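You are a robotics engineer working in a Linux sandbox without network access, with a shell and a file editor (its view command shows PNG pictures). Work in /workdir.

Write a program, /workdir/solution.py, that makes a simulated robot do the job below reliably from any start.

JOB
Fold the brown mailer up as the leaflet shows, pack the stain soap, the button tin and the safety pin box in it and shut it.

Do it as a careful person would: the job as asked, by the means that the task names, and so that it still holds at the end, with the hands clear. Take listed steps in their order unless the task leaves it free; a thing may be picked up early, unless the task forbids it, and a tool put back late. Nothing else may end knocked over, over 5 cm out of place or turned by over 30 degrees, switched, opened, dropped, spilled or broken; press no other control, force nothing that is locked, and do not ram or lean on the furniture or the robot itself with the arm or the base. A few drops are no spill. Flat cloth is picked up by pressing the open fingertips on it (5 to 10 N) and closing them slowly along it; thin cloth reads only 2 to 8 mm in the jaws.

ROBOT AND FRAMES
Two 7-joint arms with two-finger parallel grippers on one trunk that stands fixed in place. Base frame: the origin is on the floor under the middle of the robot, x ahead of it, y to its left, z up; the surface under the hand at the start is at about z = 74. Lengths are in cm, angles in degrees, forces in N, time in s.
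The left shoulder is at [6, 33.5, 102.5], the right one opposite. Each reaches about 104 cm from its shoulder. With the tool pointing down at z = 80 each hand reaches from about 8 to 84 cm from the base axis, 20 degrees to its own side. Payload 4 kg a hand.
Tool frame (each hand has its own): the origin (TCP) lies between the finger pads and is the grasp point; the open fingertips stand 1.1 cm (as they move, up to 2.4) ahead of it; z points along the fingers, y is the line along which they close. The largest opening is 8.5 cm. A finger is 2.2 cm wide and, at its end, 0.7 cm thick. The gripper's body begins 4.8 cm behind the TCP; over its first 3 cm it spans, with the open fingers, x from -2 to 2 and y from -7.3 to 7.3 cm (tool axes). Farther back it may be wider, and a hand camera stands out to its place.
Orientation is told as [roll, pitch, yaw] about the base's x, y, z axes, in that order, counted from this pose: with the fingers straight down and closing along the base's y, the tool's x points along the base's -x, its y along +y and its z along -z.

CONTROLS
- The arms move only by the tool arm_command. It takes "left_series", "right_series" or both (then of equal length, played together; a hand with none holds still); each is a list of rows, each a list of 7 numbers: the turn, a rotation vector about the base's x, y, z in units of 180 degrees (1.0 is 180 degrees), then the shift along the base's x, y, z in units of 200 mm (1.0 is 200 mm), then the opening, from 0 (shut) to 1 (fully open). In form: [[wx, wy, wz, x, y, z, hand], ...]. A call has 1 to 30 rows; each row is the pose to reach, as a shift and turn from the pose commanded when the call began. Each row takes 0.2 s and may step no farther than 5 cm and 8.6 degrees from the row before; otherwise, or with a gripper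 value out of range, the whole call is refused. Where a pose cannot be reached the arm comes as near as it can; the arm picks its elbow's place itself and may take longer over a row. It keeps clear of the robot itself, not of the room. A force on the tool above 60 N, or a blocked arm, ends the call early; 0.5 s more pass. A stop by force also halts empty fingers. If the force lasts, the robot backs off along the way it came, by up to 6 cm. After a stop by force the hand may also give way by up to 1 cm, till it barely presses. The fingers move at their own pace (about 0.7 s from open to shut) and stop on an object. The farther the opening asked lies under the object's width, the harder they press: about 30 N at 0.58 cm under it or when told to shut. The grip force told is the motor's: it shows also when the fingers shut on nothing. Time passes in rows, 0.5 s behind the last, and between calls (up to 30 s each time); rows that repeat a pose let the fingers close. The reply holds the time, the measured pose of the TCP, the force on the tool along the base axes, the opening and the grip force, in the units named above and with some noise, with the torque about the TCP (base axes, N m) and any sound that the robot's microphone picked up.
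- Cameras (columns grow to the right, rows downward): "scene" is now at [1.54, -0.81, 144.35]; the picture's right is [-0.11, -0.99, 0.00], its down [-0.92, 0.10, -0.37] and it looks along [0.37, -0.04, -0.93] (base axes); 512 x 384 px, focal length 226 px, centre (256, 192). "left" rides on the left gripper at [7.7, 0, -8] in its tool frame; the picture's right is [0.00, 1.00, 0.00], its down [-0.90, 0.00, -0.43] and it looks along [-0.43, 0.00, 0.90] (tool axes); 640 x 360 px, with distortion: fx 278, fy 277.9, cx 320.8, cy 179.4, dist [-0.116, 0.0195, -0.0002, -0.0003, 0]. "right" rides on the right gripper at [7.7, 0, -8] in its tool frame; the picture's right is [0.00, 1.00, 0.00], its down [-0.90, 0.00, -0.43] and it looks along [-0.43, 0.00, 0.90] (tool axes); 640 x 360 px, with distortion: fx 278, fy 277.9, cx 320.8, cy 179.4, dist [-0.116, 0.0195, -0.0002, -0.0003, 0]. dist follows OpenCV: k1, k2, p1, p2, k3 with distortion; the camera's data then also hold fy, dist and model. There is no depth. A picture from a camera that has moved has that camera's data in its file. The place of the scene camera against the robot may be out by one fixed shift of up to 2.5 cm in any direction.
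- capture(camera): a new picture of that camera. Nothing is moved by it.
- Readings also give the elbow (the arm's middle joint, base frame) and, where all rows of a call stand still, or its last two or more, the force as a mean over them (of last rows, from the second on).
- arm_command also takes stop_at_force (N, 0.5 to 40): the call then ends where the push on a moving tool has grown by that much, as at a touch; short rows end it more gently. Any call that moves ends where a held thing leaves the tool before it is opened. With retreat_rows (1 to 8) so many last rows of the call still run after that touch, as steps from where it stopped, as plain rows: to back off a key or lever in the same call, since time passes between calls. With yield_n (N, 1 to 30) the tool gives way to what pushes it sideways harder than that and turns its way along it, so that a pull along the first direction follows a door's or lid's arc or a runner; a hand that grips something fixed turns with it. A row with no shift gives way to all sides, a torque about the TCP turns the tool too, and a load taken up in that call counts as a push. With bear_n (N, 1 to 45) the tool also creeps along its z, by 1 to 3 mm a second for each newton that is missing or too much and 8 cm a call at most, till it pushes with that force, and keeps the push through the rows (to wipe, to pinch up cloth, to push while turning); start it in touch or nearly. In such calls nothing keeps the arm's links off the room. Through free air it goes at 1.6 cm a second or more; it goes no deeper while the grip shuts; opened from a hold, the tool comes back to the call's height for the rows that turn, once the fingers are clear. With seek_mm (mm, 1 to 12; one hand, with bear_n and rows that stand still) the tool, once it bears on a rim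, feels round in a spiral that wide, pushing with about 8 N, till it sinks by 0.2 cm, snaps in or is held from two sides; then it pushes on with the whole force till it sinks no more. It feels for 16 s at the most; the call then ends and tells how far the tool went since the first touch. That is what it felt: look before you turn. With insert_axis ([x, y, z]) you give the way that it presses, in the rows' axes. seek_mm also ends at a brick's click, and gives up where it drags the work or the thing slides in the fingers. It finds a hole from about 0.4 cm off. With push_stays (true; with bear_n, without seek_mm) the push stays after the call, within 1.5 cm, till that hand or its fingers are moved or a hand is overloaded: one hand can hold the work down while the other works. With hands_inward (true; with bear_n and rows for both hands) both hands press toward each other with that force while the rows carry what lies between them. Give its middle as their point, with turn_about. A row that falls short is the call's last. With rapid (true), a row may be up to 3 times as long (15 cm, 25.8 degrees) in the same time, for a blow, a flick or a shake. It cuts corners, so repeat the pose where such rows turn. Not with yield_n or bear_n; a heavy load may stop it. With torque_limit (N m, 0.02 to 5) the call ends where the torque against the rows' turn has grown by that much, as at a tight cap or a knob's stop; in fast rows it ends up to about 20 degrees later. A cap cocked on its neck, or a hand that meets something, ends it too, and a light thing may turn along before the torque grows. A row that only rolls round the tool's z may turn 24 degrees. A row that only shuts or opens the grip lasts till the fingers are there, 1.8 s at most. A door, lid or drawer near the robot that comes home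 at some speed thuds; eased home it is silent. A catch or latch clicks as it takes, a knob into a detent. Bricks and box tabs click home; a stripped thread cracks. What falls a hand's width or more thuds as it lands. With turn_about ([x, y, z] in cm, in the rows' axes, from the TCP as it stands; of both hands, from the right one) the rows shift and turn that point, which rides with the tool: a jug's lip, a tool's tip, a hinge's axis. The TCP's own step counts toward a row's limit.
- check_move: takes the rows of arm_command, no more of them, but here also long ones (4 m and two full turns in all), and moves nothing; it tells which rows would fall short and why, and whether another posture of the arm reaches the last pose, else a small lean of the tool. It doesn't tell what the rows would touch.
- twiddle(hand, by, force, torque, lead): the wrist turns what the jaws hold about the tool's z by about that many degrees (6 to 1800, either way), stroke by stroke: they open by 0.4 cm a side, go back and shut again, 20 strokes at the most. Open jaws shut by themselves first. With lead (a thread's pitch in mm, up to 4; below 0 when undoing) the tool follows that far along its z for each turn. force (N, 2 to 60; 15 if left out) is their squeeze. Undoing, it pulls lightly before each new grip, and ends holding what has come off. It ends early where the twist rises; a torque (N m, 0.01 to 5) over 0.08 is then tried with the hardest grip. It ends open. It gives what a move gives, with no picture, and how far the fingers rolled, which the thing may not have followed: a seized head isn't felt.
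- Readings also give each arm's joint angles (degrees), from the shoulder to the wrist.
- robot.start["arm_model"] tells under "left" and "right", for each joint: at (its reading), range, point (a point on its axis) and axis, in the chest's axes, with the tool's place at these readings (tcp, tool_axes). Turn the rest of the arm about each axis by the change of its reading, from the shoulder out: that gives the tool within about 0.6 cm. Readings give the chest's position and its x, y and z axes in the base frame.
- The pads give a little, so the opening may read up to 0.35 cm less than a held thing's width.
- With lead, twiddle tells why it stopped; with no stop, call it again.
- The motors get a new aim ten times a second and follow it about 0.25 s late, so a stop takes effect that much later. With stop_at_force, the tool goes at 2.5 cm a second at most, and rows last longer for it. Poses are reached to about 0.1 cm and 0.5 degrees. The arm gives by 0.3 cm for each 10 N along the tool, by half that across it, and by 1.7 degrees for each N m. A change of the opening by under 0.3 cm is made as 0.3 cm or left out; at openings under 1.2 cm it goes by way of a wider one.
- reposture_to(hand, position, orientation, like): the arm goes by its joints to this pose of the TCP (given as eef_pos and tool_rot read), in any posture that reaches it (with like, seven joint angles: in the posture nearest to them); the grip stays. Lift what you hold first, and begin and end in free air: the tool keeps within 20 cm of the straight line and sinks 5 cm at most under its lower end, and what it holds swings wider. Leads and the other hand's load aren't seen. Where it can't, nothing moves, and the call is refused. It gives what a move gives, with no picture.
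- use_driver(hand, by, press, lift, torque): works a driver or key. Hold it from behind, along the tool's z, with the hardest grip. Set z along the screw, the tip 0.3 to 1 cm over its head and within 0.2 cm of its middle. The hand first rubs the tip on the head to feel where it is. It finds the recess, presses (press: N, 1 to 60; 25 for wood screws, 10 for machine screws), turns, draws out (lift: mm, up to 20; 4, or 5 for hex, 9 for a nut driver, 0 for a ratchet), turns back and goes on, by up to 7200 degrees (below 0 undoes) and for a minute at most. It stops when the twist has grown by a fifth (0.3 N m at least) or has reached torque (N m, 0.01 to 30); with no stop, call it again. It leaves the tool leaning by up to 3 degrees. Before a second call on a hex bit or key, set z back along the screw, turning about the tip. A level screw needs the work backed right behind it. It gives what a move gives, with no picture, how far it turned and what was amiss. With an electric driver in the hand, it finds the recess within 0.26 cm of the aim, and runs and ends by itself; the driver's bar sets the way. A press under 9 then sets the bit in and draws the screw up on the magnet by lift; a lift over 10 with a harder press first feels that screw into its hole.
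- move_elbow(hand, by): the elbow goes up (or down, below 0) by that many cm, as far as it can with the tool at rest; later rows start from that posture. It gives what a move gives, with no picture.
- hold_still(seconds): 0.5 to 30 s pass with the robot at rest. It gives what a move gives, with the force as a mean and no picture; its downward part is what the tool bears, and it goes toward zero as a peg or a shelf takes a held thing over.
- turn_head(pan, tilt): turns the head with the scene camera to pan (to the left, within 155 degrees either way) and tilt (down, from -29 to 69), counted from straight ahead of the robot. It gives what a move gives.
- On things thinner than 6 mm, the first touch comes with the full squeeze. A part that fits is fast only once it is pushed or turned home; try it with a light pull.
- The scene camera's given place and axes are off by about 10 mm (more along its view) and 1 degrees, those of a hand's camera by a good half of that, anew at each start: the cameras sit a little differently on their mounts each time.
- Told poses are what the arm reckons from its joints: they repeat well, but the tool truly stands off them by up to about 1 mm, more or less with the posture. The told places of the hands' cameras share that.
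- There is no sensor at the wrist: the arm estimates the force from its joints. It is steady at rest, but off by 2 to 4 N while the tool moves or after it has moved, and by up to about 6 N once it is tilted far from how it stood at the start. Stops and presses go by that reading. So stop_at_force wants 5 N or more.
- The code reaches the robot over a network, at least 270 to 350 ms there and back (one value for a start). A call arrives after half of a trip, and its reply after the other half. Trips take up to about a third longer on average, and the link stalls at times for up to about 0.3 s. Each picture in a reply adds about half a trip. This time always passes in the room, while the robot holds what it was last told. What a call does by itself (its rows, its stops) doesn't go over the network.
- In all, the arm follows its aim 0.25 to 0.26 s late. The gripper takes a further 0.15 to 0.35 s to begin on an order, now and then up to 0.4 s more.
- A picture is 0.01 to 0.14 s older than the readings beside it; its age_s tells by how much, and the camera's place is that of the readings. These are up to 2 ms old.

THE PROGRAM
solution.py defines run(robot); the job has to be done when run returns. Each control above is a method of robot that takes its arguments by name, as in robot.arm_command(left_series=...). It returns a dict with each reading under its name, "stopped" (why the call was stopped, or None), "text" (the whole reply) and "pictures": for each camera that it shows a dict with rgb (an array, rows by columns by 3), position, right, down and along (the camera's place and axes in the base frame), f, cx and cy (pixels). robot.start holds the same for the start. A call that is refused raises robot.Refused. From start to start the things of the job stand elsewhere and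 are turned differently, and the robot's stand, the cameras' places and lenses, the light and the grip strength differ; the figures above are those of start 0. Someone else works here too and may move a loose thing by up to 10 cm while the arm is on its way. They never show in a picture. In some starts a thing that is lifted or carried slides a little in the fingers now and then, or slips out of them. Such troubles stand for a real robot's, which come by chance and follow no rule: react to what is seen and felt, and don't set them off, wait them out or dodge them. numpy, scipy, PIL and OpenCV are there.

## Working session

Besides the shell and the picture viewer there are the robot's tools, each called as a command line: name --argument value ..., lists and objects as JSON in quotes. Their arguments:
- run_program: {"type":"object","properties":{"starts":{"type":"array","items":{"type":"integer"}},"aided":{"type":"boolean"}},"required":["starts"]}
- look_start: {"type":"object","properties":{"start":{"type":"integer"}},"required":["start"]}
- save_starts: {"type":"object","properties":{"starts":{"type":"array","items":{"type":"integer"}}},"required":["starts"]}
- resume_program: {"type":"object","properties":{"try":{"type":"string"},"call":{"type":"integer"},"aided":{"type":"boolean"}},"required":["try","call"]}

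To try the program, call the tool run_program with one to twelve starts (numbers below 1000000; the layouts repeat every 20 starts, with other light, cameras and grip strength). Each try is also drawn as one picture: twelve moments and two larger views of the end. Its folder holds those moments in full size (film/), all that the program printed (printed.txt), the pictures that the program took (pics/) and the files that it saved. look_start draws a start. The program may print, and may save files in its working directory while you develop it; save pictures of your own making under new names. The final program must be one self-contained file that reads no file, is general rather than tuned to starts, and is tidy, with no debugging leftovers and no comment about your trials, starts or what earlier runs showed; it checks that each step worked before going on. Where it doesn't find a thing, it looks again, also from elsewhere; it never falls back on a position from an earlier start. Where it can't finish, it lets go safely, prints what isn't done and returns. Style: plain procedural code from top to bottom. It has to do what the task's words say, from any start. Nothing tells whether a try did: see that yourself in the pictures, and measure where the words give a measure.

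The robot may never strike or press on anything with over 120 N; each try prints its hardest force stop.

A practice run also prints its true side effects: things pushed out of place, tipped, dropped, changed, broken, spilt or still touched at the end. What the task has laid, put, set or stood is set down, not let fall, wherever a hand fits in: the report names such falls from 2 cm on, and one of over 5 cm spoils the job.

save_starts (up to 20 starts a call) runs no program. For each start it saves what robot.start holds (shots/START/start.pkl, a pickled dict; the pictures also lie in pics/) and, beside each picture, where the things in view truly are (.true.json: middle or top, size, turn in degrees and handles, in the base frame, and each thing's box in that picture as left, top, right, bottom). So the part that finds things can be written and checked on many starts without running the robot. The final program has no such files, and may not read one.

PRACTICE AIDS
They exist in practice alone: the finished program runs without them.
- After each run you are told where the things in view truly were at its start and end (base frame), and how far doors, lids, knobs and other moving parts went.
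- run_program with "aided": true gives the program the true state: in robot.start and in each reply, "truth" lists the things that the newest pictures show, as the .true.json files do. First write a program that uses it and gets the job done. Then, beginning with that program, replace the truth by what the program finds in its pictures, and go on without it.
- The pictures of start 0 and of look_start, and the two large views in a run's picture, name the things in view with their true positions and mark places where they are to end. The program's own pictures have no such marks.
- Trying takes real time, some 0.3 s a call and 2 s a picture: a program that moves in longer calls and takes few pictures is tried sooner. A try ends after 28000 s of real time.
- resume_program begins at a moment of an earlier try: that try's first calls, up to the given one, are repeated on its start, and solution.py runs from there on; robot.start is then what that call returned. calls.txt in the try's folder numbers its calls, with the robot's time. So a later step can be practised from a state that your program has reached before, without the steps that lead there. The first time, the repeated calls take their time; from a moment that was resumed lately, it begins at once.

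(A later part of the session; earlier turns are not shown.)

```bash
cd /workdir && cat src/c_fold.py
```

```text
# ---------------------------------------------------------------- folding

def slide(x, beside):
    """Drags the mailer by both flat side flaps until it lies square at x."""
    goal = vec(x, best_place(x, beside), 0)

    def fingers(z):
        return {side: upon(0, 13.5 * side, z, lean(8, 14 * side, 90 * side)) for side in NAME}

    for _ in range(4):
        start = vec(model['x'], model['y'], model['yaw'])
        if np.all(abs(goal - start) < (.8, .8, 2.5)):
            return True
        way = best_way(start, goal)
        ready((90, 5), (-90, 20))
        move({side: [fingers(16)[side], fingers(1.3)[side]] for side in NAME})
        move({side: [fingers(-.45)[side]] for side in NAME}, speed=.5)
        paths = {side: [] for side in NAME}
        for place in way:
            model.update(zip(('x', 'y', 'yaw'), place))
            for side in NAME:
                paths[side].append(fingers(-.45)[side])
        move(paths, speed=.6)
        move({side: [fingers(1.3)[side]] for side in NAME}, speed=.6)
        move({side: [fingers(16)[side]] for side in NAME})
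        rest(LEFT, RIGHT)
        look()
    return False


def feel_edge(side, rotation, crease, outward, radius):
    """Feels for the table and for a flat flap's free edge with the side of the shut fingers.

    Returns a function for poses on the edge's arc about the crease: at an angle, pressed in by bite,
    and with the fingertips drop below the edge.
    """
    def beside(distance, z):
        return at(*(crease + outward * (distance + PAD_WIDE)), z, rotation)

    go(side, [beside(radius + .9, 14), beside(radius + .9, 1)])
    go(side, [beside(radius + .9, -.25)] * 3, speed=.4)
    floor = fingertip(side)[2] - .04
    if floor > .2:
        raise Stuck('the fingers came down on something')
    go(side, [beside(radius + .9, floor)])
    for depth in (.35, .65, .95, 1.25):
        go(side, [beside(radius - depth, floor)] * 3, speed=.4)
        edge = (fingertip(side)[:2] - crease) @ outward - PAD_WIDE
        if edge - (radius - depth) > .25:
            return lambda angle, bite, drop=0: beside(edge - radius + (radius - bite) * cos(angle),
                                                      floor + max(0, (radius - bite) * sin(angle) - drop))
    raise Stuck('the edge of the card is not felt')


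def first_lift(side, arc, keys):
    """Raises a flat flap by friction on its edge, first a little and then far enough to leave a gap under it."""
    go(side, [arc(0, .3)] * 2 + [arc(angle, .3) for angle in (*range(1, 12), 11)]
       + [arc(9, .15), arc(6, 0), arc(3, -.5), arc(2, -1), arc(0, -1)])
    go(side, [arc(0, -.3)] + [arc(*keys[0])] * 3 + [arc(*key) for key in through(keys, 9)])
    go(side, [arc(20, .3), arc(10, 0), arc(6, -.8), arc(0, -.8)], speed=1)


def fold_front():
    v = -3.5
    ready((180, 15), (0, 15))
    press(LEFT, .5, -2, lean(24, 0, 180), .8, 1.15)
    go(RIGHT, [at(-11, -17, 18, lean(0, 0, 0))])
    if model['front'] < 6:
        arc = feel_edge(RIGHT, lean(0, 0, 0), vec(-5.65, v), vec(-1, 0), 6.25)
        go(RIGHT, [arc(0, 1.3)] * 3 + [arc(angle, 1.3) for angle in range(0, 41, 2)])
        go(RIGHT, [arc(25, .2), arc(15, -.5), arc(5, -.8)])
    else:
        go(RIGHT, [at(-13.8, v, 12, lean(0, 0, 0))])

    def pushing(angle):
        rotation = lean(np.interp(angle, [45, 110], [0, -20]), 0, 0)
        if angle > 80:
            return against(*outside('front', {'front': angle}, -10.45, v), rotation)
        point = outside('front', {'front': angle}, -11.9 + np.interp(angle, [30, 60], [.5, 0]), v)[0]
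        return at(*point, rotation, 0, vec(-PAD_WIDE, 0, -np.clip(point[2] - .2, 0, 1.4)))

    go(RIGHT, [at(-13.8, v, .2, lean(0, 0, 0))] + [pushing(angle) for angle in range(5, 60, 3)]
       + [pushing(angle) for angle in (*range(60, 146, 5), 145)], speed=1)
    go(RIGHT, [pushing(angle) for angle in range(140, 59, -10)] + [at(-11, v, 12, lean(-8, 0, 0)),
                                                                   at(-9, -17, 18, lean(0, 0, 0))])
    rest(RIGHT)
    lift_off(LEFT)
    model['front'] = 73
    look('front')
    return model['front'] > 55


def start_lid():
    """Lifts the tuck's edge off the table and pushes the lid over by it, which starts the back wall's crease."""
    upright, v = lean(0, 0, 0), 0
    ready((60, 0), (-60, 30))
    go(LEFT, [at(24, 4, 20, lean(0, 0, 30))])
    if model['back'] + model['lid'] < 5:
        press(RIGHT, 6.5, -4, lean(5, -15, -60), .6, .9)
        arc = feel_edge(LEFT, upright, vec(11.95, -4), vec(1, 0), 16.65)
        first_lift(LEFT, arc, [(0, .3), (10, .33), (19, .36), (29, .4)])
        go(RIGHT, [raised(now[RIGHT], 10)])
    go(RIGHT, [at(0, -6, 13, lean(-10, -5, -20), .6)])
    press(RIGHT, 1.5, 0, lean(-28, 0, 0), .6, 1.1, 10)

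    def pushing(back):
        folds = {'back': back, 'lid': np.interp(back, [0, 12, 36, 64], [9, 19, 28, 60]), 'tuck': 2 + .05 * back}
        tilt = np.interp(back, [0, 15, 36, 64], [0, 3, 15, 5])
        below = np.interp(sum(folds.values()) + tilt, [80, 100], [2.2, 0])
        point = outside('tuck', folds, 26.4 + below, v, -.05)[0]
        return at(*point, lean(tilt, 0, 0), 0, vec(np.interp(back, [10, 24], [.8, 1.15]), 0, -below))

    go(LEFT, [at(31, v, max(fingertip(LEFT)[2], .1), upright), at(31, v, .1, upright)])
    go(LEFT, [at(29.5, v, .1, upright)], speed=.5)
    go(LEFT, [pushing(back) for back in range(0, 65, 2)] + [pushing(back) for back in range(60, 35, -4)]
       + [at(21, v, 17, upright), at(24, v, 21, upright), at(18, 10, 24, lean(0, 0, 60))])
    rest(LEFT)
    go(RIGHT, [raised(now[RIGHT], 10), at(-2, -16, 16, lean(0, -20, 0))])
    rest(RIGHT)
    model.update(back=32, lid=18, tuck=1)
    look('back', 'lid')
    return model['back'] > 15 and model['back'] + model['lid'] > 40


def fold_back():
    over = at(12, 16, 26, lean(0, 0, 180))

    def pushing(back):
        rotation = lean(np.interp(back, [60, 140], [37, 25]), 0, 180)
        return against(*outside('back', {'back': back}, 10.75, 0), rotation)

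    ready((180, 0), (0, 15))
    go(RIGHT, [at(-3, -17, 15, lean(-28, 0, 0), .6)])
    press(RIGHT, -1.5, 0, lean(-28, 0, 0), .6, 1.0, 12)
    way_in = [at(u, 0, z, lean(tilt, 0, 180)) for u, z, tilt in
              ((28.5, 25, 0), (28.5, 1, 0), (25, 1, 12), (22, 1, 20), (18, 1.2, 28), (14, 1.6, 35))]
    go(LEFT, [over] + way_in[:2])
    go(LEFT, way_in[2:], speed=1)
    go(LEFT, [pushing(back) for back in (*range(40, 147, 5), 147)])
    wait(20)
    go(LEFT, [pushing(back) for back in range(140, 55, -10)] + way_in[::-1] + [over])
    rest(LEFT)
    go(RIGHT, [raised(now[RIGHT], 12), at(-3, -17, 15, lean(-28, 0, 0))])
    rest(RIGHT)
    model.update(back=67, lid=-10)
    look('back', 'lid')
    return model['back'] > 57


def hold_floor(side):
    if side == LEFT:
        press(LEFT, -.5, 5.5, lean(-3, 10, 270), .25, 1.2, 16)
    else:
        press(RIGHT, -.5, -2.5, lean(0, -10, 0), .3, 1.2, 18)


def fold_ears(side):
    ready(*(((125, -5), (0, 15)) if side == LEFT else ((270, 10), (-125, 15))))
    hold_floor(-side)
    names = ('front ear', side), ('back ear', side)
    for end, name in zip((-1, 1), names):
        if model[name] > 40:
            continue
        rotation = lean(-5 * end, 45 * side, 125 * side)

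        def pushing(angle, gap=0):
            return against(*outside(name, {'front': 68, 'back': 68, name: angle}, 7.8 * end, 12.7 * side, gap), rotation)

        go(side, [at(10.5 * end, 20 * side, 10, rotation), at(10.5 * end, 18 * side, 3, rotation), pushing(0, 3)]
           + [pushing(angle) for angle in range(0, 146, 5)])
        wait(8)
        go(side, [pushing(angle) for angle in range(135, 69, -20)]
           + [at(3 * end, 17 * side, 4, rotation), at(3 * end, 20 * side, 10, rotation)])
        model[name] = 85
    rest(side)
    lift_off(-side)
    look(*names)
    return min(model[name] for name in names) > 40


def flap_point(side, outer, top, inner, u, distance):
    """The underside of a side flap, distance from the inner wall's crease."""
    folds = {('outer', side): outer, ('top', side): top, ('inner', side): inner}
    return outside(('inner', side), folds, u, (16.3 + distance) * side)


def raise_side(side):
    """Lifts a side flap by its edge, which creases its top, and then pushes its outer wall up from below."""
    upright, slanted = lean(0, 0, 90 * side), lean(0, 48 * side, 90 * side)
    names = ('outer', side), ('top', side), ('inner', side)

    def spot(outer, roll, distance):
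        return flap_point(side, outer, roll - min(15, roll / 2), min(15, roll / 2), 0, distance)

    def on_edge(outer, roll):
        point = spot(outer, roll, 6.15)[0]
        point -= .3 * unit(point - vec(0, 9.3 * side, 0))
        return at(0, point[1] + PAD_WIDE * side, max(.15, point[2] - .8), upright)

    def on_face(outer, roll, distance=2):
        return against(*spot(outer, roll, distance), slanted)

    ready(*(((90, -4), (0, 15)) if side == LEFT else ((270, 10), (-90, 10))))
    hold_floor(-side)
    if sum(model[name] for name in names) < 25:
        arc = feel_edge(side, upright, vec(0, 9.3 * side), vec(0, side), 13.15)
        first_lift(side, arc, [(0, .28), (10, .3), (19, .42), (28, .72)])
        go(side, [on_edge(0, 8)] * 2 + [on_edge(*key) for key in through([(0, 8), (10, 20), (15, 32), (12, 55), (6, 92)], 5)]
           + [on_edge(2, 70), on_edge(0, 50), at(0, 23.5 * side, 4, upright)])
    else:
        go(side, [at(0, 24 * side, 14, upright), at(0, 24 * side, 4, upright)])
    go(side, [upon(0, v * side, z, lean(0, tilt * side, 90 * side)) for v, z, tilt in
              ((22.8, .6, 15), (21.2, .15, 32), (19.3, .15, 45), (18, .15, 48))], speed=1.5)
    go(side, [on_face(*key) for key in through([(3, 42, 2.2), (25, 50, 2), (55, 55, 2), (88, 60, 2)], 6)]
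       + [on_face(70, 55), on_face(55, 48), on_face(35, 40), at(0, 22 * side, 10, slanted), at(0, 22 * side, 19, upright)])
    rest(side)
    lift_off(-side)
    model.update(zip(names, (42, 40, 5)))
    look(*names[:2])
    return model[names[0]] > 25 and model[names[1]] + model[names[2]] > 15


def on_ears(side, angle, height):
    """The fingertips on the slanted corners of both ears, for front and back walls that stand at this angle."""
    u = 5.65 + 5.2 * cos(angle) - 3.9 * sin(angle)
    z = .15 + 5.2 * sin(angle) + 3.9 * cos(angle) + height
    v = np.interp(angle, [66, 80], [9.3, 9.0]) * side
    return at(0, v, z, lean(0, 0, 270 * side), 2 * (u - PAD_THICK) / STROKE)


def squeeze_ears(side, angles):
    """Pulls the front and back walls upright by pressing their ears down."""
    for angle in angles:
        go(side, [on_ears(side, angle, -.3)] * 4, speed=.4)


WALL_U = {LEFT: -.5, RIGHT: 0}


def wall_tool(side, roll=0):
    """The tool's turn for pinching a side wall, its camera clear of the lid."""
    upright = compose(0, -15, 180) if side == LEFT else compose(0, 0, 0)
    return box_axes() @ turn([1, 0, 0], -side * roll) @ upright


def on_wall(side, z, width, roll=0):
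    """The fingers on either side of a side wall, the outer one where the upright wall belongs."""
    return at(WALL_U[side], (9.45 - max(width, .9) / 2) * side, z, wall_tool(side, roll), width / STROKE)


def inner_finger(side, point, roll, width, offset=0):
    """The pose that puts the pad of the finger nearer the middle of the box offset short of this point."""
    position, rotation, opening = at(*point, wall_tool(side, roll), width / STROKE)
    across = rotation[:, 1] * np.sign(rotation[:, 1] @ box_axes()[:, 1] * side)
    return [position + across * (width / 2 + offset), rotation, opening]


def push_side(side, keys):
    """Pushes a raised side flap on with one fingertip."""
    go(side, [inner_finger(side, flap_point(side, outer, fold / 2, fold / 2, WALL_U[side], 4)[0], roll, 7, offset)
              for outer, fold, roll, offset in keys], speed=1)


def roll_inner(side):
    """Rolls the inner wall over the ears and pinches it to the outer wall. Returns the double wall's thickness."""
    def clasping(outer, fold, height):
        inside = flap_point(side, outer, fold / 2, fold / 2, WALL_U[side], 4.5)[0]
        span = outside(('outer', side), {('outer', side): outer}, WALL_U[side], (9.3 + height) * side)[0] - inside
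        return inner_finger(side, inside, np.degrees(np.arctan2(-span[2], span[1] * side)), np.linalg.norm(span))

    push_side(side, [(58, 90, 32, .3), (65, 100, 30, 0)])
    for key in ((75, 108, 3.4), (86, 115, 3), (90, 128, 2.5), (90, 140, 2.2), (90, 160, 2)):
        go(side, [clasping(*key)] * 3, speed=1)
        if reading(side, 'wrist_force')[2] > 16:
            raise Stuck('the inner wall jams')
    for z, width in ((1.1, 3.2), (1.1, 2.4), (1.25, 1.6), (1.4, .85), (1.4, 0)):
        go(side, [on_wall(side, z, width)] * 4)
    for _ in range(3):
        if reading(side, 'gripper_width') < 1.05:
            break
        go(side, [on_wall(side, 1.4, 0, roll) for roll in (6, -6, 6, 0, 0)])
    thickness = float(reading(side, 'gripper_width'))
    go(side, [on_wall(side, 1.4, 3)] * 5)
    return thickness


def seat_wall(side):
    """Presses on a double wall's top, which clicks its tabs into the floor's slots."""
    def above(z):
        return at(-1.5, 8.9 * side, z, lean(0, 0, 270 if side == LEFT else -90))

    go(side, [on_wall(side, 9, 3), above(9)] + [above(8)] * 3)
    go(side, [above(5.75)] * 3, speed=.4)
    go(side, [above(9), at(-3, 14 * side, 20, now[side][1])])


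def roll_side(side):
    if side == RIGHT:
        ready((270, 10), (0, 40))
        go(LEFT, [on_ears(LEFT, 66, 10), on_ears(LEFT, 66, 1), on_ears(LEFT, 66, 1)])
        squeeze_ears(LEFT, (66, 72, 78))
    else:
        ready((180, -25), (0, 15))
        go(RIGHT, [at(-2, -20, 18, lean(0, 0, 0), .35), on_wall(RIGHT, 10, 3), on_wall(RIGHT, 2, 3)] + [on_wall(RIGHT, 2, 0)] * 5)
        go(LEFT, [at(-2, 22, 22, lean(-10, 15, 180), .8)])
    go(side, [inner_finger(side, vec(WALL_U[side], v * side, z), 45, 7, .65) for v, z in ((21, 17), (19, 9))])
    push_side(side, [(45, 55, 45, .65), (52, 75, 38, .65)])
    if side == RIGHT:
        squeeze_ears(LEFT, (84, 90, 95, 89.5))
    thickness = roll_inner(side)
    go(-side, [[now[-side][0] + vec(0, 0, 1), None, .35]] * 4)
    lift_off(-side, 12)
    seat_wall(side)
    rest(side)
    model.update({'front': 88, 'back': 88, ('outer', side): 89, ('top', side): 88, ('inner', side): 92,
                  ('front ear', side): 90, ('back ear', side): 90})
    look(('outer', side))
    return thickness < 1.2 and model['outer', side] > 80


def hold_front(side):
    """Pinches the front wall."""
    rotation = lean(0, 8 * side, 270 * side)
    go(side, [at(-5.75, 4 * side, 13, rotation, .3), at(-5.75, 4 * side, 3.2, rotation, .3)])
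    if not .03 < grip(side, 0) < .6:
        raise Stuck('the front wall is not in the fingers')


def release_front(side):
    grip(side, 2.5)
    go(side, [drawn_back(now[side], 12)])
    rest(side)


def bring_tray(x):
    """Slides the folded tray, by its front wall, to where both hands reach it well."""
    goal = vec(x, best_place(x, (-14, 30)), 0)
    if np.any(abs(goal - vec(model['x'], model['y'], model['yaw'])) > (2.5, 2.5, 5)):
        ready((270, 10), (-240, 10))
        hold_front(LEFT)
        model.update(zip(('x', 'y', 'yaw'), goal))
        go(LEFT, [at(-5.75, 4, 3.2, lean(0, 8, 270))], speed=1)
        release_front(LEFT)
        look()
    return True


def bend_tuck():
    """Pinches the tuck from the side and rolls it over."""
    def pinching(angle, opening, out=0):
        rotation, shift = panel_frames({**model, 'tuck': angle})['tuck']
        return at(*(rotation @ vec(26.5, -5.6 - out, CARD / 2) + shift), aim([0, -1, 0], -rotation[:, 0]), opening)

    start = max(model['tuck'], 0)
    ready((270, 10), (0, 10))
    hold_front(LEFT)
    go(RIGHT, [pinching(start, .4, 16)])
    go(RIGHT, [pinching(start, .4, 10), pinching(start, .4)])
    grip(RIGHT, 0)
    go(RIGHT, [pinching(angle, 0) for angle in (*np.linspace(start, 142, 28), 142, *np.linspace(142, 72, 10))])
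    go(RIGHT, [pinching(72, .25)] * 4 + [pinching(72, .25, 12), at(0, -22, 22, lean(0, 0, 0), .4)])
    rest(RIGHT)
    release_front(LEFT)
    model['tuck'] = 72
    look('tuck')
    return model['tuck'] > 50


def bend_wing(side):
    name, rotation = ('wing', side), lean(-5, 48 * side, 125 * side)

    def pushing(angle, gap=0):
        folds = {**model, 'lid': model['lid'] + np.interp(angle, [0, 25, 90, 147], [0, 12, 1, -8]), name: angle}
        return against(*outside(name, folds, 15.25, 11.6 * side, gap), rotation)

    ready(*(((125, -5), (-270, 15)) if side == LEFT else ((270, 10), (-125, -5))))
    hold_front(-side)
    u = outside('lid', model, 15.25, 0)[0][0] + 3.5
    go(side, [at(u, 23 * side, 19, rotation), at(u, 21 * side, 17, rotation), at(u, 17 * side, 11, rotation), pushing(0, 2)]
       + [pushing(angle) for angle in (*range(0, 148, 7), 147)])
    wait(8)
    go(side, [pushing(angle) for angle in range(140, 59, -20)] + [at(2, 17 * side, 11, rotation), at(2, 21 * side, 17, rotation)])
    rest(side)
    release_front(-side)
    model[name] = 82
    look(name)
    return model[name] > 66
```

```bash
cd /workdir && cat src/b_see.py src/e_run.py
```

```text
# ---------------------------------------------------------------- seeing

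VIEW_SIZE = (800, 450)


def outline_samples(outline):
    """Points along a panel's outline, and the outline's direction at each."""
    corners = np.array(outline, float)
    points, directions = [], []
    for a, b in zip(corners, np.roll(corners, -1, axis=0)):
        count = int(round(np.linalg.norm(b - a) / .7))
        points += [vec(*(a + (b - a) * (k + .5) / count), 0) for k in range(count)]
        directions += [vec(*unit(b - a), 0)] * count
    return np.array(points), np.array(directions)


SAMPLES = {name: outline_samples(panel[3]) for name, panel in PANELS.items()}


def prepare(picture, side):
    """A view without lens distortion or colour cast; its tone is 1 on card, -1 on the table, 0 if dark."""
    lens = np.array([[picture['f'], 0, picture['cx'] - .5], [0, picture['fy'], picture['cy'] - .5], [0, 0, 1]])
    pinhole = np.array([[picture['f'], 0, VIEW_SIZE[0] / 2], [0, picture['f'], VIEW_SIZE[1] / 2], [0, 0, 1]])
    maps = cv2.initUndistortRectifyMap(lens, np.array(picture['dist']), None, pinhole, VIEW_SIZE, cv2.CV_32FC1)
    rgb = cv2.GaussianBlur(cv2.remap(picture['rgb'].astype(np.float32), *maps, cv2.INTER_LINEAR), (0, 0), .8) + 1
    tint = np.log(rgb / rgb[..., 1:2])
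    lit = rgb.max(axis=2) > 50
    if ('cast', side) not in now:
        table = lit & (tint[..., 0] < -.07) & (rgb[..., 1] > 80)
        if table.sum() > 10000:
            now['cast', side] = np.median(tint[table], axis=0) - vec(-.165, 0, -.03)
    tint = (tint - now.get(('cast', side), 0)).astype(np.float32)
    return {'side': side, 'f': picture['f'], 'eye': np.array(picture['position']), 'tint': tint, 'rgb': rgb,
            'axes': np.column_stack([picture['right'], picture['down'], picture['along']]),
            'tone': np.clip(tint[..., 0] / .1, -1, 1) * lit}


def take_view(side):
    return prepare(now['robot'].capture(camera=NAME[side])['pictures'][NAME[side]], side)


def camera(view, state):
    """The camera's place, axes and focal length, with the corrections to its mount."""
    mount = vec(*(state['mount', view['side'], k] for k in range(7)))
    axes = view['axes'] @ cv2.Rodrigues(np.radians(mount[3:6]))[0]
    return view['eye'] + view['axes'] @ mount[:3], axes, view['f'] * (1 + mount[6] / 100)


def project(view, state, points):
    eye, axes, focal = camera(view, state)
    local = (points - eye) @ axes
    return local[..., :2] / np.maximum(local[..., 2:], 1) * focal + np.array(VIEW_SIZE) / 2


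def sample(image, pixels):
    grid = pixels.astype(np.float32).reshape(-1, pixels.shape[-2], 2)
    return cv2.remap(image, grid, None, cv2.INTER_LINEAR).reshape(pixels.shape[:-1])


def world_frames(state):
    axes, origin = turn([0, 0, 1], state['yaw']), vec(state['x'], state['y'], TABLE)
    return {name: (axes @ rotation, axes @ shift + origin) for name, (rotation, shift) in panel_frames(state).items()}


def outline_points(state):
    """All outline samples in the base frame: on the underside, on the top side, and a step further along."""
    parts = []
    for name, (rotation, shift) in world_frames(state).items():
        points, directions = SAMPLES[name]
        parts.append(np.stack([points, points + vec(0, 0, CARD), points + .1 * directions]) @ rotation.T + shift)
    return np.concatenate(parts, axis=1)


def silhouette(view, state):
    mask = np.zeros(VIEW_SIZE[::-1], np.uint8)
    for name, (rotation, shift) in world_frames(state).items():
        for z in (0, CARD):
            corners = np.array([(u, v, z) for u, v in PANELS[name][3]]) @ rotation.T + shift
            cv2.fillPoly(mask, [np.round(project(view, state, corners) * 8).astype(np.int32)], 1, shift=3)
    return mask


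def match_outline(view, state, window):
    """Pairs the model's silhouette with card-to-table edges up to window pixels from it.

    Returns the paired samples with their normals and aims, and the number of samples that the
    picture contradicts.
    """
    under, over, along = project(view, state, outline_points(state))
    normal = (along - under)[:, ::-1] * (1, -1)
    normal /= np.linalg.norm(normal, axis=1, keepdims=True) + 1e-9
    mask = silhouette(view, state).astype(np.float32)
    middle = (under + over) / 2
    ahead, behind = sample(mask, middle + 3.5 * normal), sample(mask, middle - 3.5 * normal)
    normal *= np.sign(behind - ahead)[:, None]
    face = (((over - under) * normal).sum(axis=1) > 0).astype(int)
    pixels = np.where(face[:, None], over, under)
    steps = np.arange(-window - 3, window + 4)
    profile = sample(view['tone'], pixels[:, None] + steps[:, None] * normal[:, None])
    drop = profile[:, :-6] - profile[:, 6:]
    best = np.argmax(drop - .3 * abs(steps[3:-3]) / window, axis=1)
    on_rim = abs(behind - ahead) > .9
    paired = np.flatnonzero(on_rim & (drop[np.arange(len(best)), best] > 1.4))
    crossing = profile[paired[:, None], best[paired, None] + np.arange(7)]
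    card = (crossing - crossing[:, -1:]) / (crossing[:, :1] - crossing[:, -1:])
    distance = steps[best[paired]] + card.sum(axis=1) - .5
    aims = (pixels[paired] * normal[paired]).sum(axis=1) + distance
    wrong = on_rim & ((profile[:, 0] < -.6) | (profile[:, window + 3:].min(axis=1) > .6))
    return (face[paired], paired), normal[paired], aims, wrong.sum()


def fit(views, spread):
    """Refines the entries of the model named in spread, which tells how far each may be off.

    Returns the new model and the share of its visible outline that the views bear out.
    """
    names = list(spread)
    prior, width = vec(*(model[name] for name in names)), vec(*spread.values())
    values = prior.copy()

    def misfit(trial, matches):
        state = {**model, **dict(zip(names, trial))}
        points = outline_points(state)
        return np.concatenate([(project(view, state, points[index]) * normal).sum(axis=1) - aims
                               for view, (index, normal, aims, _) in zip(views, matches)])

    for window in (18, 12, 8, 5, 3, 3):
        matches = [match_outline(view, {**model, **dict(zip(names, values))}, window) for view in views]
        errors = misfit(values, matches)
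        slopes = np.column_stack([(misfit(values + step, matches) - errors) / .01 for step in .01 * np.eye(len(names))])
        change = np.zeros(len(names))
        for _ in range(4):
            weighted = slopes.T * .3 / (1 + ((errors + slopes @ change) / (window / 4)) ** 2)
            change = -np.linalg.solve(weighted @ slopes + np.diag(width ** -2),
                                      weighted @ errors + (values - prior) / width ** 2)
        values += change
    good, bad = (abs(errors) < 2.5).sum(), sum(match[3] for match in matches)
    return {**model, **dict(zip(names, values))}, good / (good + bad + 8)


def search_place(views, distance, angle):
    """Tries the mailer at all places within this distance and turn, and keeps the one most on card."""
    points = []
    for name, (rotation, shift) in panel_frames(model).items():
        rim = SAMPLES[name][0]
        points += list((.85 * rim[::4] + .15 * rim.mean(axis=0)) @ rotation.T + shift)
    steps = np.arange(-distance, distance + .1, 1.3)
    places = box_origin() + np.array([(x, y, 0) for x in steps for y in steps])
    scores = {}
    for yaw in model['yaw'] + np.arange(-angle, angle + .1, 4):
        cloud = places[:, None] + np.array(points) @ turn([0, 0, 1], yaw).T
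        score = sum(sample(view['tone'], project(view, model, cloud)).sum(axis=1) for view in views)
        scores[(*places[score.argmax(), :2], yaw)] = score.max()
    model.update(zip(('x', 'y', 'yaw'), max(scores, key=scores.get)))


def search_folds(views, names):
    """Tries each of these creases at all angles, and keeps the one whose silhouette covers the card best."""
    gains = [np.where(view['tone'] == 0, 0, view['tone'] - .3).astype(np.float32) for view in views]

    def score(name, angle):
        state = {**model, name: angle}
        covered = sum(cv2.sumElems(gain * silhouette(view, state))[0] for view, gain in zip(views, gains))
        return covered - 3 * abs(angle - model[name])

    for name in names * min(len(names), 2):
        model[name] = max(range(-6, 100, 6), key=lambda angle: score(name, angle))


def locate(views, unsure=()):
    """Updates the mailer's place and folds from these views; unsure creases may stand at any angle."""
    believed = dict(model)
    for search in (False, True):
        if search:
            search_place(views, 14, 32)
        search_folds(views, list(unsure))
        spread = {name: 5 for name in PANELS if believed[name] or name in unsure}
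        state, share = fit(views, {'x': 2, 'y': 2, 'yaw': 5, **spread})
        if share > .75:
            model.update(state)
            return True
        model.update(believed)
    return False


def look(*unsure):
    """Finds the mailer from the rest poses, or else from further out."""
    if locate([take_view(LEFT), take_view(RIGHT)], unsure):
        return
    for u, v, yaw in ((-8, 19, 180), (-4, 20, 90)):
        move({side: [at(u, v * side, 27, lean(0, 0, yaw * side), 1)] for side in NAME})
        found = locate([take_view(LEFT), take_view(RIGHT)], unsure)
        rest(LEFT, RIGHT)
        if found:
            return
    raise Stuck('the mailer is not to be seen')


# ---------------------------------------------------------------- the first survey

MAP_X, MAP_Y = np.arange(5, 95, .5), np.arange(-70, 90, .5)


def park_pose(side):
    return [vec(42, 13 + 33 * side, TABLE + 24), compose(0, 0, 180 * side), 1]


def unwind():
    """Parks the hands, each rolling the way that takes its last joint away from the end of its range."""
    paths = {}
    for side in NAME:
        way = side * np.sign(reading(side, 'joint angles')[6])
        positions = np.linspace(now[side][0], park_pose(side)[0], 13)
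        paths[side] = [[position, compose(0, 0, 15 * k * way), 1] for k, position in enumerate(positions)]
    move(paths)
    for side in NAME:
        swing_elbow(side, 5)


def find_blank(views):
    """Finds the flat blank anywhere in front of the robot."""
    mounts = {('mount', side, k): .5 for side in NAME for k in range(6)}
    for shift in (0, 15, 2):
        model.update(x=40, y=15, yaw=0)
        if shift:
            move({side: [[vec(46, shift + 22 * side, TABLE + 27), compose(0, 0, 180), 1]] for side in NAME})
            views = [take_view(LEFT), take_view(RIGHT)]
        search_place(views, 26, 60)
        state, share = fit(views, {'x': 3, 'y': 3, 'yaw': 5, **mounts})
        if share > .75:
            model.update(state)
            return
    raise Stuck('the mailer is not to be seen')


def calibrate():
    """Looks at the blank from all round, to learn how the cameras sit on the hands. Returns the views."""
    views = []
    for side in NAME:
        move({hand: [park_pose(hand)] for hand in NAME})
        for x, y, z, to_x, to_y, yaw in ((-3, 0, 24, 0, 0, 15), (3, 0, 14, 0, 15, 90),
                                         (10, 2, 23, -8, 0, 180), (2, 8, 17, 0, 12, 255)):
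            position = vec(38 + x, np.clip(model['y'], 10, 16 + 4 * side) + y * side, TABLE + z)
            go(side, [[position, compose(-to_y * side, to_x, yaw * side), 1]])
            views.append(take_view(side))
    mounts = {('mount', side, k): .7 if k < 6 else .3 for side in NAME for k in range(7)}
    state, _ = fit(views, {'x': 3, 'y': 3, 'yaw': 5, **mounts})
    model.update(state)
    if min(fit([view], {'x': .01})[1] for view in views) < .75:
        return None
    return views


def map_table(views):
    """Notes the table's front edge and how far each place on it is from the things that stand there."""
    grid = np.stack([*np.meshgrid(MAP_X, MAP_Y, indexing='ij'), np.full((len(MAP_X), len(MAP_Y)), TABLE)], axis=2)
    table, card = np.zeros(grid.shape[:2], bool), np.zeros(grid.shape[:2], np.uint8)
    for view in views:
        table |= sample(view['tone'], project(view, model, grid)) < -.8
    table = cv2.morphologyEx(table.astype(np.uint8), cv2.MORPH_OPEN, np.ones((3, 3)))
    now['edge'] = MAP_X[np.argmax(table.sum(axis=1) > 30)] - .25
    for name, (rotation, shift) in world_frames(model).items():
        corners = np.array([(u, v, 0) for u, v in PANELS[name][3]]) @ rotation.T + shift
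        cv2.fillPoly(card, [np.round(map_cells(corners)).astype(np.int32)], 1)
    free = cv2.morphologyEx(table | card, cv2.MORPH_CLOSE, np.ones((5, 5)))
    free[MAP_X < now['edge'] + 1] = 1
    now['room'] = (cv2.distanceTransform(free, cv2.DIST_L2, 5) - cv2.distanceTransform(1 - free, cv2.DIST_L2, 5)) / 2


def map_cells(points):
    return (points[..., 1::-1] - (MAP_Y[0], MAP_X[0])) * 2


def survey():
    views = [prepare(now['robot'].start['pictures'][NAME[side]], side) for side in NAME]
    unwind()
    for _ in range(3):
        model.update({('mount', side, k): 0 for side in NAME for k in range(7)})
        find_blank(views)
        views = calibrate()
        move({side: [park_pose(side)] for side in NAME})
        if views:
            map_table(views)
            rest(LEFT, RIGHT)
            return
        views = [take_view(LEFT), take_view(RIGHT)]
    raise Stuck('the cameras do not agree on where the mailer is')


def best_place(x, beside):
    """The y that leaves most room for the mailer, squared up at x, and for hands at the v's beside it."""
    shape = outline_points({**model, 'x': x, 'y': 0, 'yaw': 0})[0]
    shape = np.vstack([shape[shape[:, 2] < TABLE + 8], [(x, v, TABLE) for v in beside]])
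    options = np.arange(-10, 45, .5)
    room = sample(now['room'], map_cells(shape + options[:, None, None] * vec(0, 1, 0))).min(axis=1)
    return options[np.argmax(np.minimum(room, 2.5) - .02 * abs(options - 10))]


def best_way(start, goal):
    """Places from start to goal that keep the mailer clearest of the other things on the table."""
    def clearance(way):
        shapes = [outline_points({**model, 'x': x, 'y': y, 'yaw': yaw})[0] for x, y, yaw in way]
        return sum(min(2, sample(now['room'], map_cells(shape[None, shape[:, 2] < TABLE + 8])).min()) for shape in shapes)

    shares = (.5, .5, .5), (1, .5, 0), (1, 0, 0), (1, 1, 0), (0, 1, 0), (0, 0, 1), (0, 1, 1)
    return max((through([start, start + (goal - start) * share, goal], 6) for share in shares), key=clearance)


# ---------------------------------------------------------------- the job

def let_go():
    """Opens the fingers a little and draws both hands back and up, out of the work."""
    if now['task'].startswith('packing') and reading(RIGHT, 'gripper_width') > 3 and now[RIGHT][2] == 0:
        set_down()
    for side in NAME:
        now[side] = [*measured(side), min(1, float(reading(side, 'gripper_width')) / STROKE + .2)]
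        try:
            go(side, [now[side]] * 4)
            height = fingertip(side)[2]
            if height < 18:
                go(side, [drawn_back(now[side], 6)], speed=2)
                go(side, [raised(now[side], max(0, 20 - fingertip(side)[2]))])
        except Stuck:
            pass


def attempt(task, step, *arguments):
    """Runs a step until its own check passes."""
    now['task'] = task
    for _ in range(3):
        try:
            if step(*arguments):
                return
        except Stuck as trouble:
            print(f'{task}: {trouble}')
            let_go()
            rest(LEFT, RIGHT)
            look()
    raise Stuck('it failed three times')


def begin(robot):
    now.clear()
    now.update(robot=robot, reply=robot.start, task='finding the mailer', goods={})
    model.clear()
    model.update(dict.fromkeys(PANELS, 0), x=40, y=15, yaw=0)
    for side in NAME:
        now[side] = [*measured(side), 1]


def steps():
    edge = now['edge']
    work = min(43, edge + 20)
    return [('squaring the blank', slide, edge + 15, (0,)),
            ('folding the front wall', fold_front),
            ('pulling the blank forward', slide, max(edge + 9.5, 30.5), (0,)),
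            ('lifting the lid', start_lid),
            ('folding the back wall', fold_back),
            ('pushing the blank back', slide, work, (-25.5, 36)),
            ('folding the left ears', fold_ears, LEFT),
            ('folding the right ears', fold_ears, RIGHT),
            ('raising the right wall', raise_side, RIGHT),
            ('raising the left wall', raise_side, LEFT),
            ('rolling the right wall', roll_side, RIGHT),
            ('rolling the left wall', roll_side, LEFT),
            ('moving the tray', bring_tray, work),
            ('bending the tuck', bend_tuck),
            ('bending the right wing', bend_wing, RIGHT),
            ('bending the left wing', bend_wing, LEFT),
            ('packing the stain soap', pack, 'stain soap', -2.6, RIGHT),
            ('packing the button tin', pack, 'button tin', 2.2, LEFT),
            ('packing the safety pin box', pack, 'safety pin box', -.5, 0),
            ('shutting the lid', shut)]


def run(robot):
    begin(robot)
    try:
        survey()
        for step in steps():
            attempt(*step)
    except (Stuck, robot.Refused) as trouble:
        let_go()
        print(f"Not done, from {now['task']} on: {trouble}")
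```

```bash
cd /workdir && cat src/d_pack.py
```

```text
# ---------------------------------------------------------------- the goods

GOODS = {'stain soap': (6.2, 3.8, 1.7), 'button tin': (4.8, 4.8, 1.7), 'safety pin box': (5.6, 3.4, 1.6)}
COMPASS = np.array([(cos(angle), sin(angle)) for angle in range(0, 360, 15)])


def is_round(name):
    return GOODS[name][0] == GOODS[name][1]


def good_corners(name, place, inset=0):
    """The upper rim of a thing at a place, which is the x, y and z of its foot and its yaw."""
    length, width, height = GOODS[name]
    rim = COMPASS if is_round(name) else np.array([(1, 1), (1, -1), (-1, -1), (-1, 1)])
    points = np.array([(a * (length / 2 - inset), b * (width / 2 - inset), height) for a, b in rim])
    return points @ turn([0, 0, 1], place[3]).T + place[:3]


def top_face(name, place):
    """What is followed in a picture: the white label of a box, or the red lid of the tin."""
    return good_corners(name, place, 0 if is_round(name) else .32)


def hull_of(mask):
    return cv2.convexHull(cv2.findNonZero(mask.astype(np.uint8)))[:, 0]


def good_outlines(name, view):
    """The hulls of the patches that may be this thing's top face."""
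    red, blue, light = view['tint'][..., 0], view['tint'][..., 2], view['rgb'].min(axis=2)
    colour = {'stain soap': (red < -.08) & (blue < -.25), 'button tin': (red > .25) & (red + np.minimum(blue, .1) > .3) & (blue > -.3),
              'safety pin box': (red < .05) & (blue > .16)}[name] & (view['rgb'].max(axis=2) > 25)
    count, patches = cv2.connectedComponents(cv2.dilate(colour.astype(np.uint8), np.ones((3, 3))))
    sizes, hulls = np.bincount(patches[colour], minlength=count), []
    for k in [k for k in np.argsort(-sizes)[:4] if sizes[k] > 30]:
        hulls.append(hull_of(colour & (patches == k)))
        if not is_round(name):
            within = cv2.fillConvexPoly(np.zeros(light.shape, np.uint8), hulls[-1], 1) > 0
            brightest = within & (light >= np.percentile(light[within], 95))
            white = abs(view['tint'] - np.median(view['tint'][brightest], axis=0)).max(axis=2) < .12
            labels = cv2.connectedComponents((white & (light > .62 * light[brightest].mean())).astype(np.uint8))[1]
            if labels[brightest].any():
                hulls.append(hull_of(labels == np.bincount(labels[brightest])[1:].argmax() + 1))
    return hulls


def fit_good(name, sightings, guess, level=.6, trust=.5):
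    """The place that best matches these pairs of view and hull, and the misfit left, in cm.

    The thing is expected to lie level cm above the table, and trust weighs that against the views.
    """
    def misfit(place):
        gaps = []
        for view, hull in sightings:
            pixels = project(view, model, top_face(name, place))
            scale = np.linalg.norm(place[:3] - view['eye']) / view['f']
            gaps += list(((pixels @ COMPASS.T).max(axis=0) - (hull @ COMPASS.T).max(axis=0) - 1.1) * scale)
        return np.r_[gaps, trust * (place[2] - TABLE - level), 1e-3 * (place[3] - guess[3])]

    found = least_squares(misfit, guess, loss='soft_l1', f_scale=.15, x_scale=(1, 1, 1, 10), ftol=1e-4)
    return found.x, np.sqrt(np.mean(found.fun ** 2))


def spot_good(name, view):
    """Finds a thing in one view and notes its place. Returns the place and the sighting, or None twice."""
    eye, axes, focal = camera(view, model)
    best, least = (None, None), .35
    for hull in good_outlines(name, view):
        rays = np.c_[(hull - np.array(VIEW_SIZE) / 2) / focal, np.ones(len(hull))] @ axes.T
        ground = eye[:2] + rays[:, :2] * (TABLE + 2.3 - eye[2]) / np.minimum(rays[:, 2:], -.05)
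        middle, size, angle = cv2.minAreaRect(ground.astype(np.float32))
        if 2 < min(size) and 3.5 < max(size) < 9:
            place, misfit = fit_good(name, [(view, hull)], vec(*middle, TABLE + .6, angle + 90 * np.argmax(size)))
            if misfit < least and -2.5 < place[2] - TABLE < 5:
                best, least = (place, (view, hull)), misfit
                now['goods'][name] = place
    return best


def spot_among_goods(name):
    view = take_view(RIGHT)
    return {good: spot_good(good, view) for good in GOODS}[name]


def on_mailer(points):
    """Points of the base frame in the mailer's frame."""
    return (points - box_origin()) @ box_axes()


def is_inside(place):
    return bool(np.all(abs(on_mailer(place[:3])[:2]) < (5.6, 8.6)))


def find_good(name):
    """Looks for a thing on the table and in the mailer, from one viewpoint after another."""
    for x, y, yaw in ((15, -30, 0), (14, 0, 0), (26, -20, 0), (27, -30, -180), (15, -20, -90), (20, -45, -30)):
        go(RIGHT, [[vec(now['edge'] + x, model['y'] + y, TABLE + 27), compose(0, 0, yaw), 1]])
        place, _ = spot_among_goods(name)
        if place is not None:
            return place
    raise Stuck(f'the {name} is not to be seen')


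# ---------------------------------------------------------------- packing

# Balls that cover the hand and its wrist: their middles in tool axes, and their radii.
HAND = np.array([(8, 0, -10, 2.5), (5.5, 2.5, -15.5, 3), (5.5, -2.5, -15.5, 3), (-3, 0, -10.5, 3), (0, 0, -31, 5.5),
                 (0, 5, -8, 2.2), (0, -5, -8, 2.2), (0, 4.2, -3, 1.5), (0, -4.2, -3, 1.5)])
SLANT = 18
CARRY_HEIGHT = 4.4
PORCH = -12.5


def path_room(path):
    """The least room on a path of the right hand, in cm: from the mailer, the wall and the joints' limits."""
    angles, card, margins = reading(RIGHT, 'joint angles'), outline_points(model)[0], []
    for pose in plan_rows({RIGHT: path}, 4)[RIGHT]:
        angles = follow(RIGHT, angles, pose)
        balls = pose[0] + HAND[:, :3] @ pose[1].T
        gaps = np.minimum(np.linalg.norm(balls[:, None] - card, axis=2).min(axis=1), now['edge'] + 51 - balls[:, 0])
        margins += [*(gaps - HAND[:, 3]), *(angles - JOINT_RANGE[0]) / 5, *(JOINT_RANGE[1] - angles) / 5]
    return min(margins)


def goods_room(name, points):
    """How far each of these points is from the other goods, seen from above."""
    rims = [good_corners(good, place)[:, :2].astype(np.float32) for good, place in now['goods'].items() if good != name]
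    return np.array([min([9] + [-cv2.pointPolygonTest(rim, (x, y), True) for rim in rims]) for x, y, _ in points])


def grasp_pose(place, yaw, width):
    """The fingertips around a thing and down on what it lies on; the tool slants toward its camera."""
    rotation = turn([0, 0, 1], yaw) @ compose(0, -SLANT, 0)
    return at(*on_mailer(place[:3] + vec(0, 0, PAD_WIDE * sin(SLANT))), rotation, min(1, (width + 1.6) / STROKE))


def way_down(grasp):
    far = drawn_back(grasp, 13)
    return [raised(now[RIGHT], max(0, 22 - fingertip(RIGHT)[2])), raised(far, 10), far]


def best_grasp(name, place):
    """The room, yaw and width of the grasp with most room. A box is taken by its ends only where it must be."""
    grasps = []
    for quarter, yaw in enumerate(np.arange(place[3] % 180 - 360, 60, 30 if is_round(name) else 90)):
        if yaw > -290:
            width = GOODS[name][1 - quarter % 2]
            pose = grasp_pose(place, yaw, width)
            pads = place[:3] + [pose[1] @ (x, (width / 2 + y) * side, 0) for x in (-1, 1) for y in (.8, 1.7) for side in NAME]
            room = min(path_room(way_down(pose) + [pose]), 2 * goods_room(name, pads).min(), 2.5)
            grasps.append((min(room, .3 if width > GOODS[name][1] else 9) - abs(yaw) / 2000, yaw, width))
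    return max(grasps)


def close_in(name, place):
    """Comes down toward a thing until a far and a near view agree on it. Returns the grasp and its width."""
    for _ in range(4):
        (_, yaw, width), sightings = best_grasp(name, place), []
        go(RIGHT, [[*pose[:2], 1] for pose in way_down(grasp_pose(place, yaw, width))])
        for tolerance in (3, 1.2):
            seen, sighting = spot_among_goods(name)
            if seen is None:
                raise Stuck(f'the {name} is out of sight')
            slew = 0 if is_round(name) else (seen[3] - place[3] + 90) % 180 - 90
            moved = np.linalg.norm(seen[:2] - place[:2]) > tolerance or abs(slew) > 8 * tolerance
            place, yaw = seen, yaw + slew
            if moved:
                break
            sightings.append(sighting)
            if len(sightings) == 2:
                return grasp_pose(fit_good(name, sightings, place)[0], yaw, width), width
            go(RIGHT, [[*drawn_back(grasp_pose(place, yaw, width), 5)[:2], 1]])
    raise Stuck(f'the {name} does not stay in one place')


def carry(width, path, **options):
    go(RIGHT, path, loaded=True, **options)
    if not -.5 < reading(RIGHT, 'gripper_width') - width < .4:
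        raise Stuck('the thing is not in the fingers')


def pick(name, place):
    """Feels for what a thing lies on and grips it just above that. Returns the width that is gripped."""
    pose, width = close_in(name, place)
    go(RIGHT, [drawn_back(pose, 3)] * 3)
    go(RIGHT, [drawn_back(pose, -1.2)], speed=.3, stop_at_force=9)
    if (pose[0] - now[RIGHT][0]) @ pose[1][:, 2] > 1:
        raise Stuck('the fingers came down on something')
    go(RIGHT, [drawn_back(now[RIGHT], .45)] * 2)
    grip(RIGHT, 0)
    carry(width, [drawn_back(now[RIGHT], 1)])
    return width


def in_lane(v, z):
    """The slanted tool on its line down into the mailer, which passes under the open lid's flaps."""
    return at(1.8 - z * np.tan(np.radians(SLANT)), v, z, lean(-SLANT, 0, 0))


def way_to_porch(name, lane):
    """A low path for the held thing to the front of the mailer that passes beside the other goods, not over them."""
    slanted, (u, v, _), held = lean(-SLANT, 0, 0), fingertip(RIGHT), now[RIGHT][1]
    porch = at(PORCH, lane, CARRY_HEIGHT, slanted)
    if abs(v) < 9 and abs(u) < 6:
        return [drawn_back(now[RIGHT], 8), in_lane(v, 9.5), at(PORCH, v, 9.5, slanted), porch]
    lift = at(u, v, CARRY_HEIGHT, held)
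    ways = [[lift, at(u + step * cos(angle), v + step * sin(angle), CARRY_HEIGHT, rotation),
             at(PORCH, corner, CARRY_HEIGHT, slanted), porch]
            for step, angle in ((0, 0), (8, 0), (8, 45), (8, 90), (8, 135), (8, 180), (14, 180))
            for rotation in (held, slanted) for corner in (max(v, -16), lane)]

    def score(way):
        track = np.array(through([pose[0] + 1.7 * pose[1][:, 2] for pose in way], 8))
        beside_mailer = np.linalg.norm(np.maximum(abs(on_mailer(track)[:, :2]) - (5.8, 9.5), 0), axis=1)
        room = min(path_room(way), beside_mailer[16:].min() - 4, track[:, 0].min() - now['edge'] - 1.5, 1.5)
        return (3 * room + np.minimum(goods_room(name, track), 5).mean() + np.minimum(beside_mailer, 6).mean()
                - .01 * np.linalg.norm(np.diff(track, axis=0), axis=1).sum())

    return max(ways, key=score)


def set_down():
    """Lowers what the right hand holds until it lands, lets go of it and draws back."""
    go(RIGHT, [raised(now[RIGHT], .2 - fingertip(RIGHT)[2])], speed=.3, stop_at_force=7)
    grip(RIGHT, min(STROKE, reading(RIGHT, 'gripper_width') + .9))
    go(RIGHT, [drawn_back(now[RIGHT], 12)])


def fetch(name, place, lane):
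    """Brings a thing into the mailer. One that was taken by its ends is first laid down and taken anew."""
    width = pick(name, place)
    carry(width, way_to_porch(name, lane), speed=3)
    if width > GOODS[name][1]:
        set_down()
        return fetch(name, find_good(name), lane)
    if not locate([take_view(LEFT), take_view(RIGHT)]):
        raise Stuck('the mailer is not to be seen')
    carry(width, [at(PORCH, lane, 9.5, lean(-SLANT, 0, 0)), in_lane(lane, 9.5), in_lane(lane, 3)])
    set_down()


def look_inside(name):
    """Finds the mailer and a thing on its floor. Returns the thing's corners in the mailer's frame."""
    go(RIGHT, [at(-4.5, 0, 16, lean(0, 0, 0), 1)])
    view = take_view(RIGHT)
    locate([take_view(LEFT), view])
    place, sighting = spot_good(name, view)
    if place is None or not is_inside(place):
        raise Stuck(f'the {name} is not in the mailer')
    return on_mailer(good_corners(name, fit_good(name, [sighting], place, CARD, 5)[0]))


def nudge(corners, side):
    """Pushes a thing along the floor to one end of the mailer, with the shut fingers."""
    u, reach = corners[:, 0].mean(), corners[:, 1] * side

    def beside(gap, z):
        return at(u + .3 - z * np.tan(np.radians(SLANT)), (reach.min() - PAD_THICK - gap) * side, z, lean(-SLANT, 0, 0))

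    way = 7 - reach.max()
    go(RIGHT, [beside(.7, 12)] * 3 + [beside(.7, .9)], speed=3)
    go(RIGHT, [beside(-way, .9)] * 2 + [beside(.5 - way, .9)], speed=.5)
    go(RIGHT, [beside(.5 - way, 12)])


def lies_well(name, corners):
    """Whether a thing lies square in the mailer and behind the way of the tuck."""
    return corners[:, 0].min() > -3.3 and np.ptp(corners[:, 1]) < GOODS[name][1] + 1.5


def pack(name, lane, side):
    """Sets a thing down in the mailer at v = lane and, unless side is 0, pushes it on to that end."""
    ready((230, 5), (0, 15))
    place = find_good(name)
    if not is_inside(place):
        fetch(name, place, lane)
    corners = look_inside(name)
    if not lies_well(name, corners) and best_grasp(name, now['goods'][name])[0] > 0:
        fetch(name, now['goods'][name], lane)
        corners = look_inside(name)
    for _ in range(2):
        if side and (corners[:, 1] * side).max() < 6.8:
            nudge(corners, side)
            corners = look_inside(name)
    go(RIGHT, [at(-5, -20, 21, lean(0, 0, 0), 1)])
    return True


# ---------------------------------------------------------------- shutting

def lid_point(name, lid, tuck, u, gap=0):
    return outside(name, {'back': 90.5, 'lid': lid, 'tuck': tuck}, u, 0, gap)[0]


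def hold_tray():
    """Presses on the left wall's top with both fingertips, clear of the lid's way."""
    def above(v, z):
        return at(-2.2, v, z, lean(0, 20, 270), .45)

    go(LEFT, [above(14, 19), above(10.4, 11)] + [above(9.85, 7.8)] * 3)
    go(LEFT, [above(9.85, 5.9)] * 3, speed=.4)


def crease_lid():
    """Pushes the lid most of the way over from behind, after which it rests half shut."""
    rotation = lean(0, -20, -270)

    def pushing(lid, gap=0):
        return upon(*(lid_point('lid', lid, 0, 21.4, gap) + vec(PAD_THICK, 0, 0)), rotation)

    start = model['lid'] - 4
    u = lid_point('lid', start, 0, 22.9, 3)[0]
    go(RIGHT, [at(u, -20, 20, rotation), pushing(start, 2.5)]
       + [pushing(lid) for lid in np.arange(start, 72, 2)] + [pushing(72)] * 2
       + [pushing(lid) for lid in range(70, 30, -8)] + [pushing(34, 3)])


def clasping_lid(lid, tuck, upright=0, height=0):
    """One fingertip on the lid's back and the other on the tuck's face; upright turns the tool to the vertical."""
    back = lid_point('lid', lid, tuck, 18.4)
    span = back - lid_point('tuck', lid, tuck, 26.2)
    tilt = np.degrees(np.arctan2(-span[2], span[0])) * (1 - upright)
    width = np.linalg.norm(span) * (1 - upright) + 6 * upright
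    middle = back - vec(cos(tilt), 0, -sin(tilt)) * width / 2
    return at(*(middle + vec(0, 0, height)), lean(tilt, 0, -270), width / STROKE)


def shut():
    ready((270, 10), (-270, -25))
    hold_tray()
    if model['lid'] < 30:
        crease_lid()
    else:
        go(RIGHT, [at(-3, -10, 22, lean(0, 0, -270))])
    go(RIGHT, [clasping_lid(46, 70, 0, 6)] + [clasping_lid(46, 70, 0, 3)] * 2)
    go(RIGHT, [clasping_lid(46, 70), clasping_lid(48, 74)], speed=1)
    keys = (48, 74), (55, 120), (62, 122), (68, 118)
    for leg in zip(keys, keys[1:]):
        go(RIGHT, [clasping_lid(*key) for key in through(leg, 8)] + [clasping_lid(*leg[1])])
        if reading(RIGHT, 'wrist_force')[2] > 12:
            raise Stuck('the lid jams')
    go(RIGHT, [clasping_lid(68 + 5 * share, 118, share) for share in np.linspace(0, 1, 9)])
    go(RIGHT, [clasping_lid(lid, 118, 1) for lid in range(73, 93)])
    wait(8)
    lift_off(RIGHT, 14)
    go(LEFT, [drawn_back(now[LEFT], 10)])
    rest(LEFT)
    model.update({'lid': 89, 'tuck': 90, ('wing', LEFT): 90, ('wing', RIGHT): 90})
    look('lid')
    return model['lid'] > 82
```

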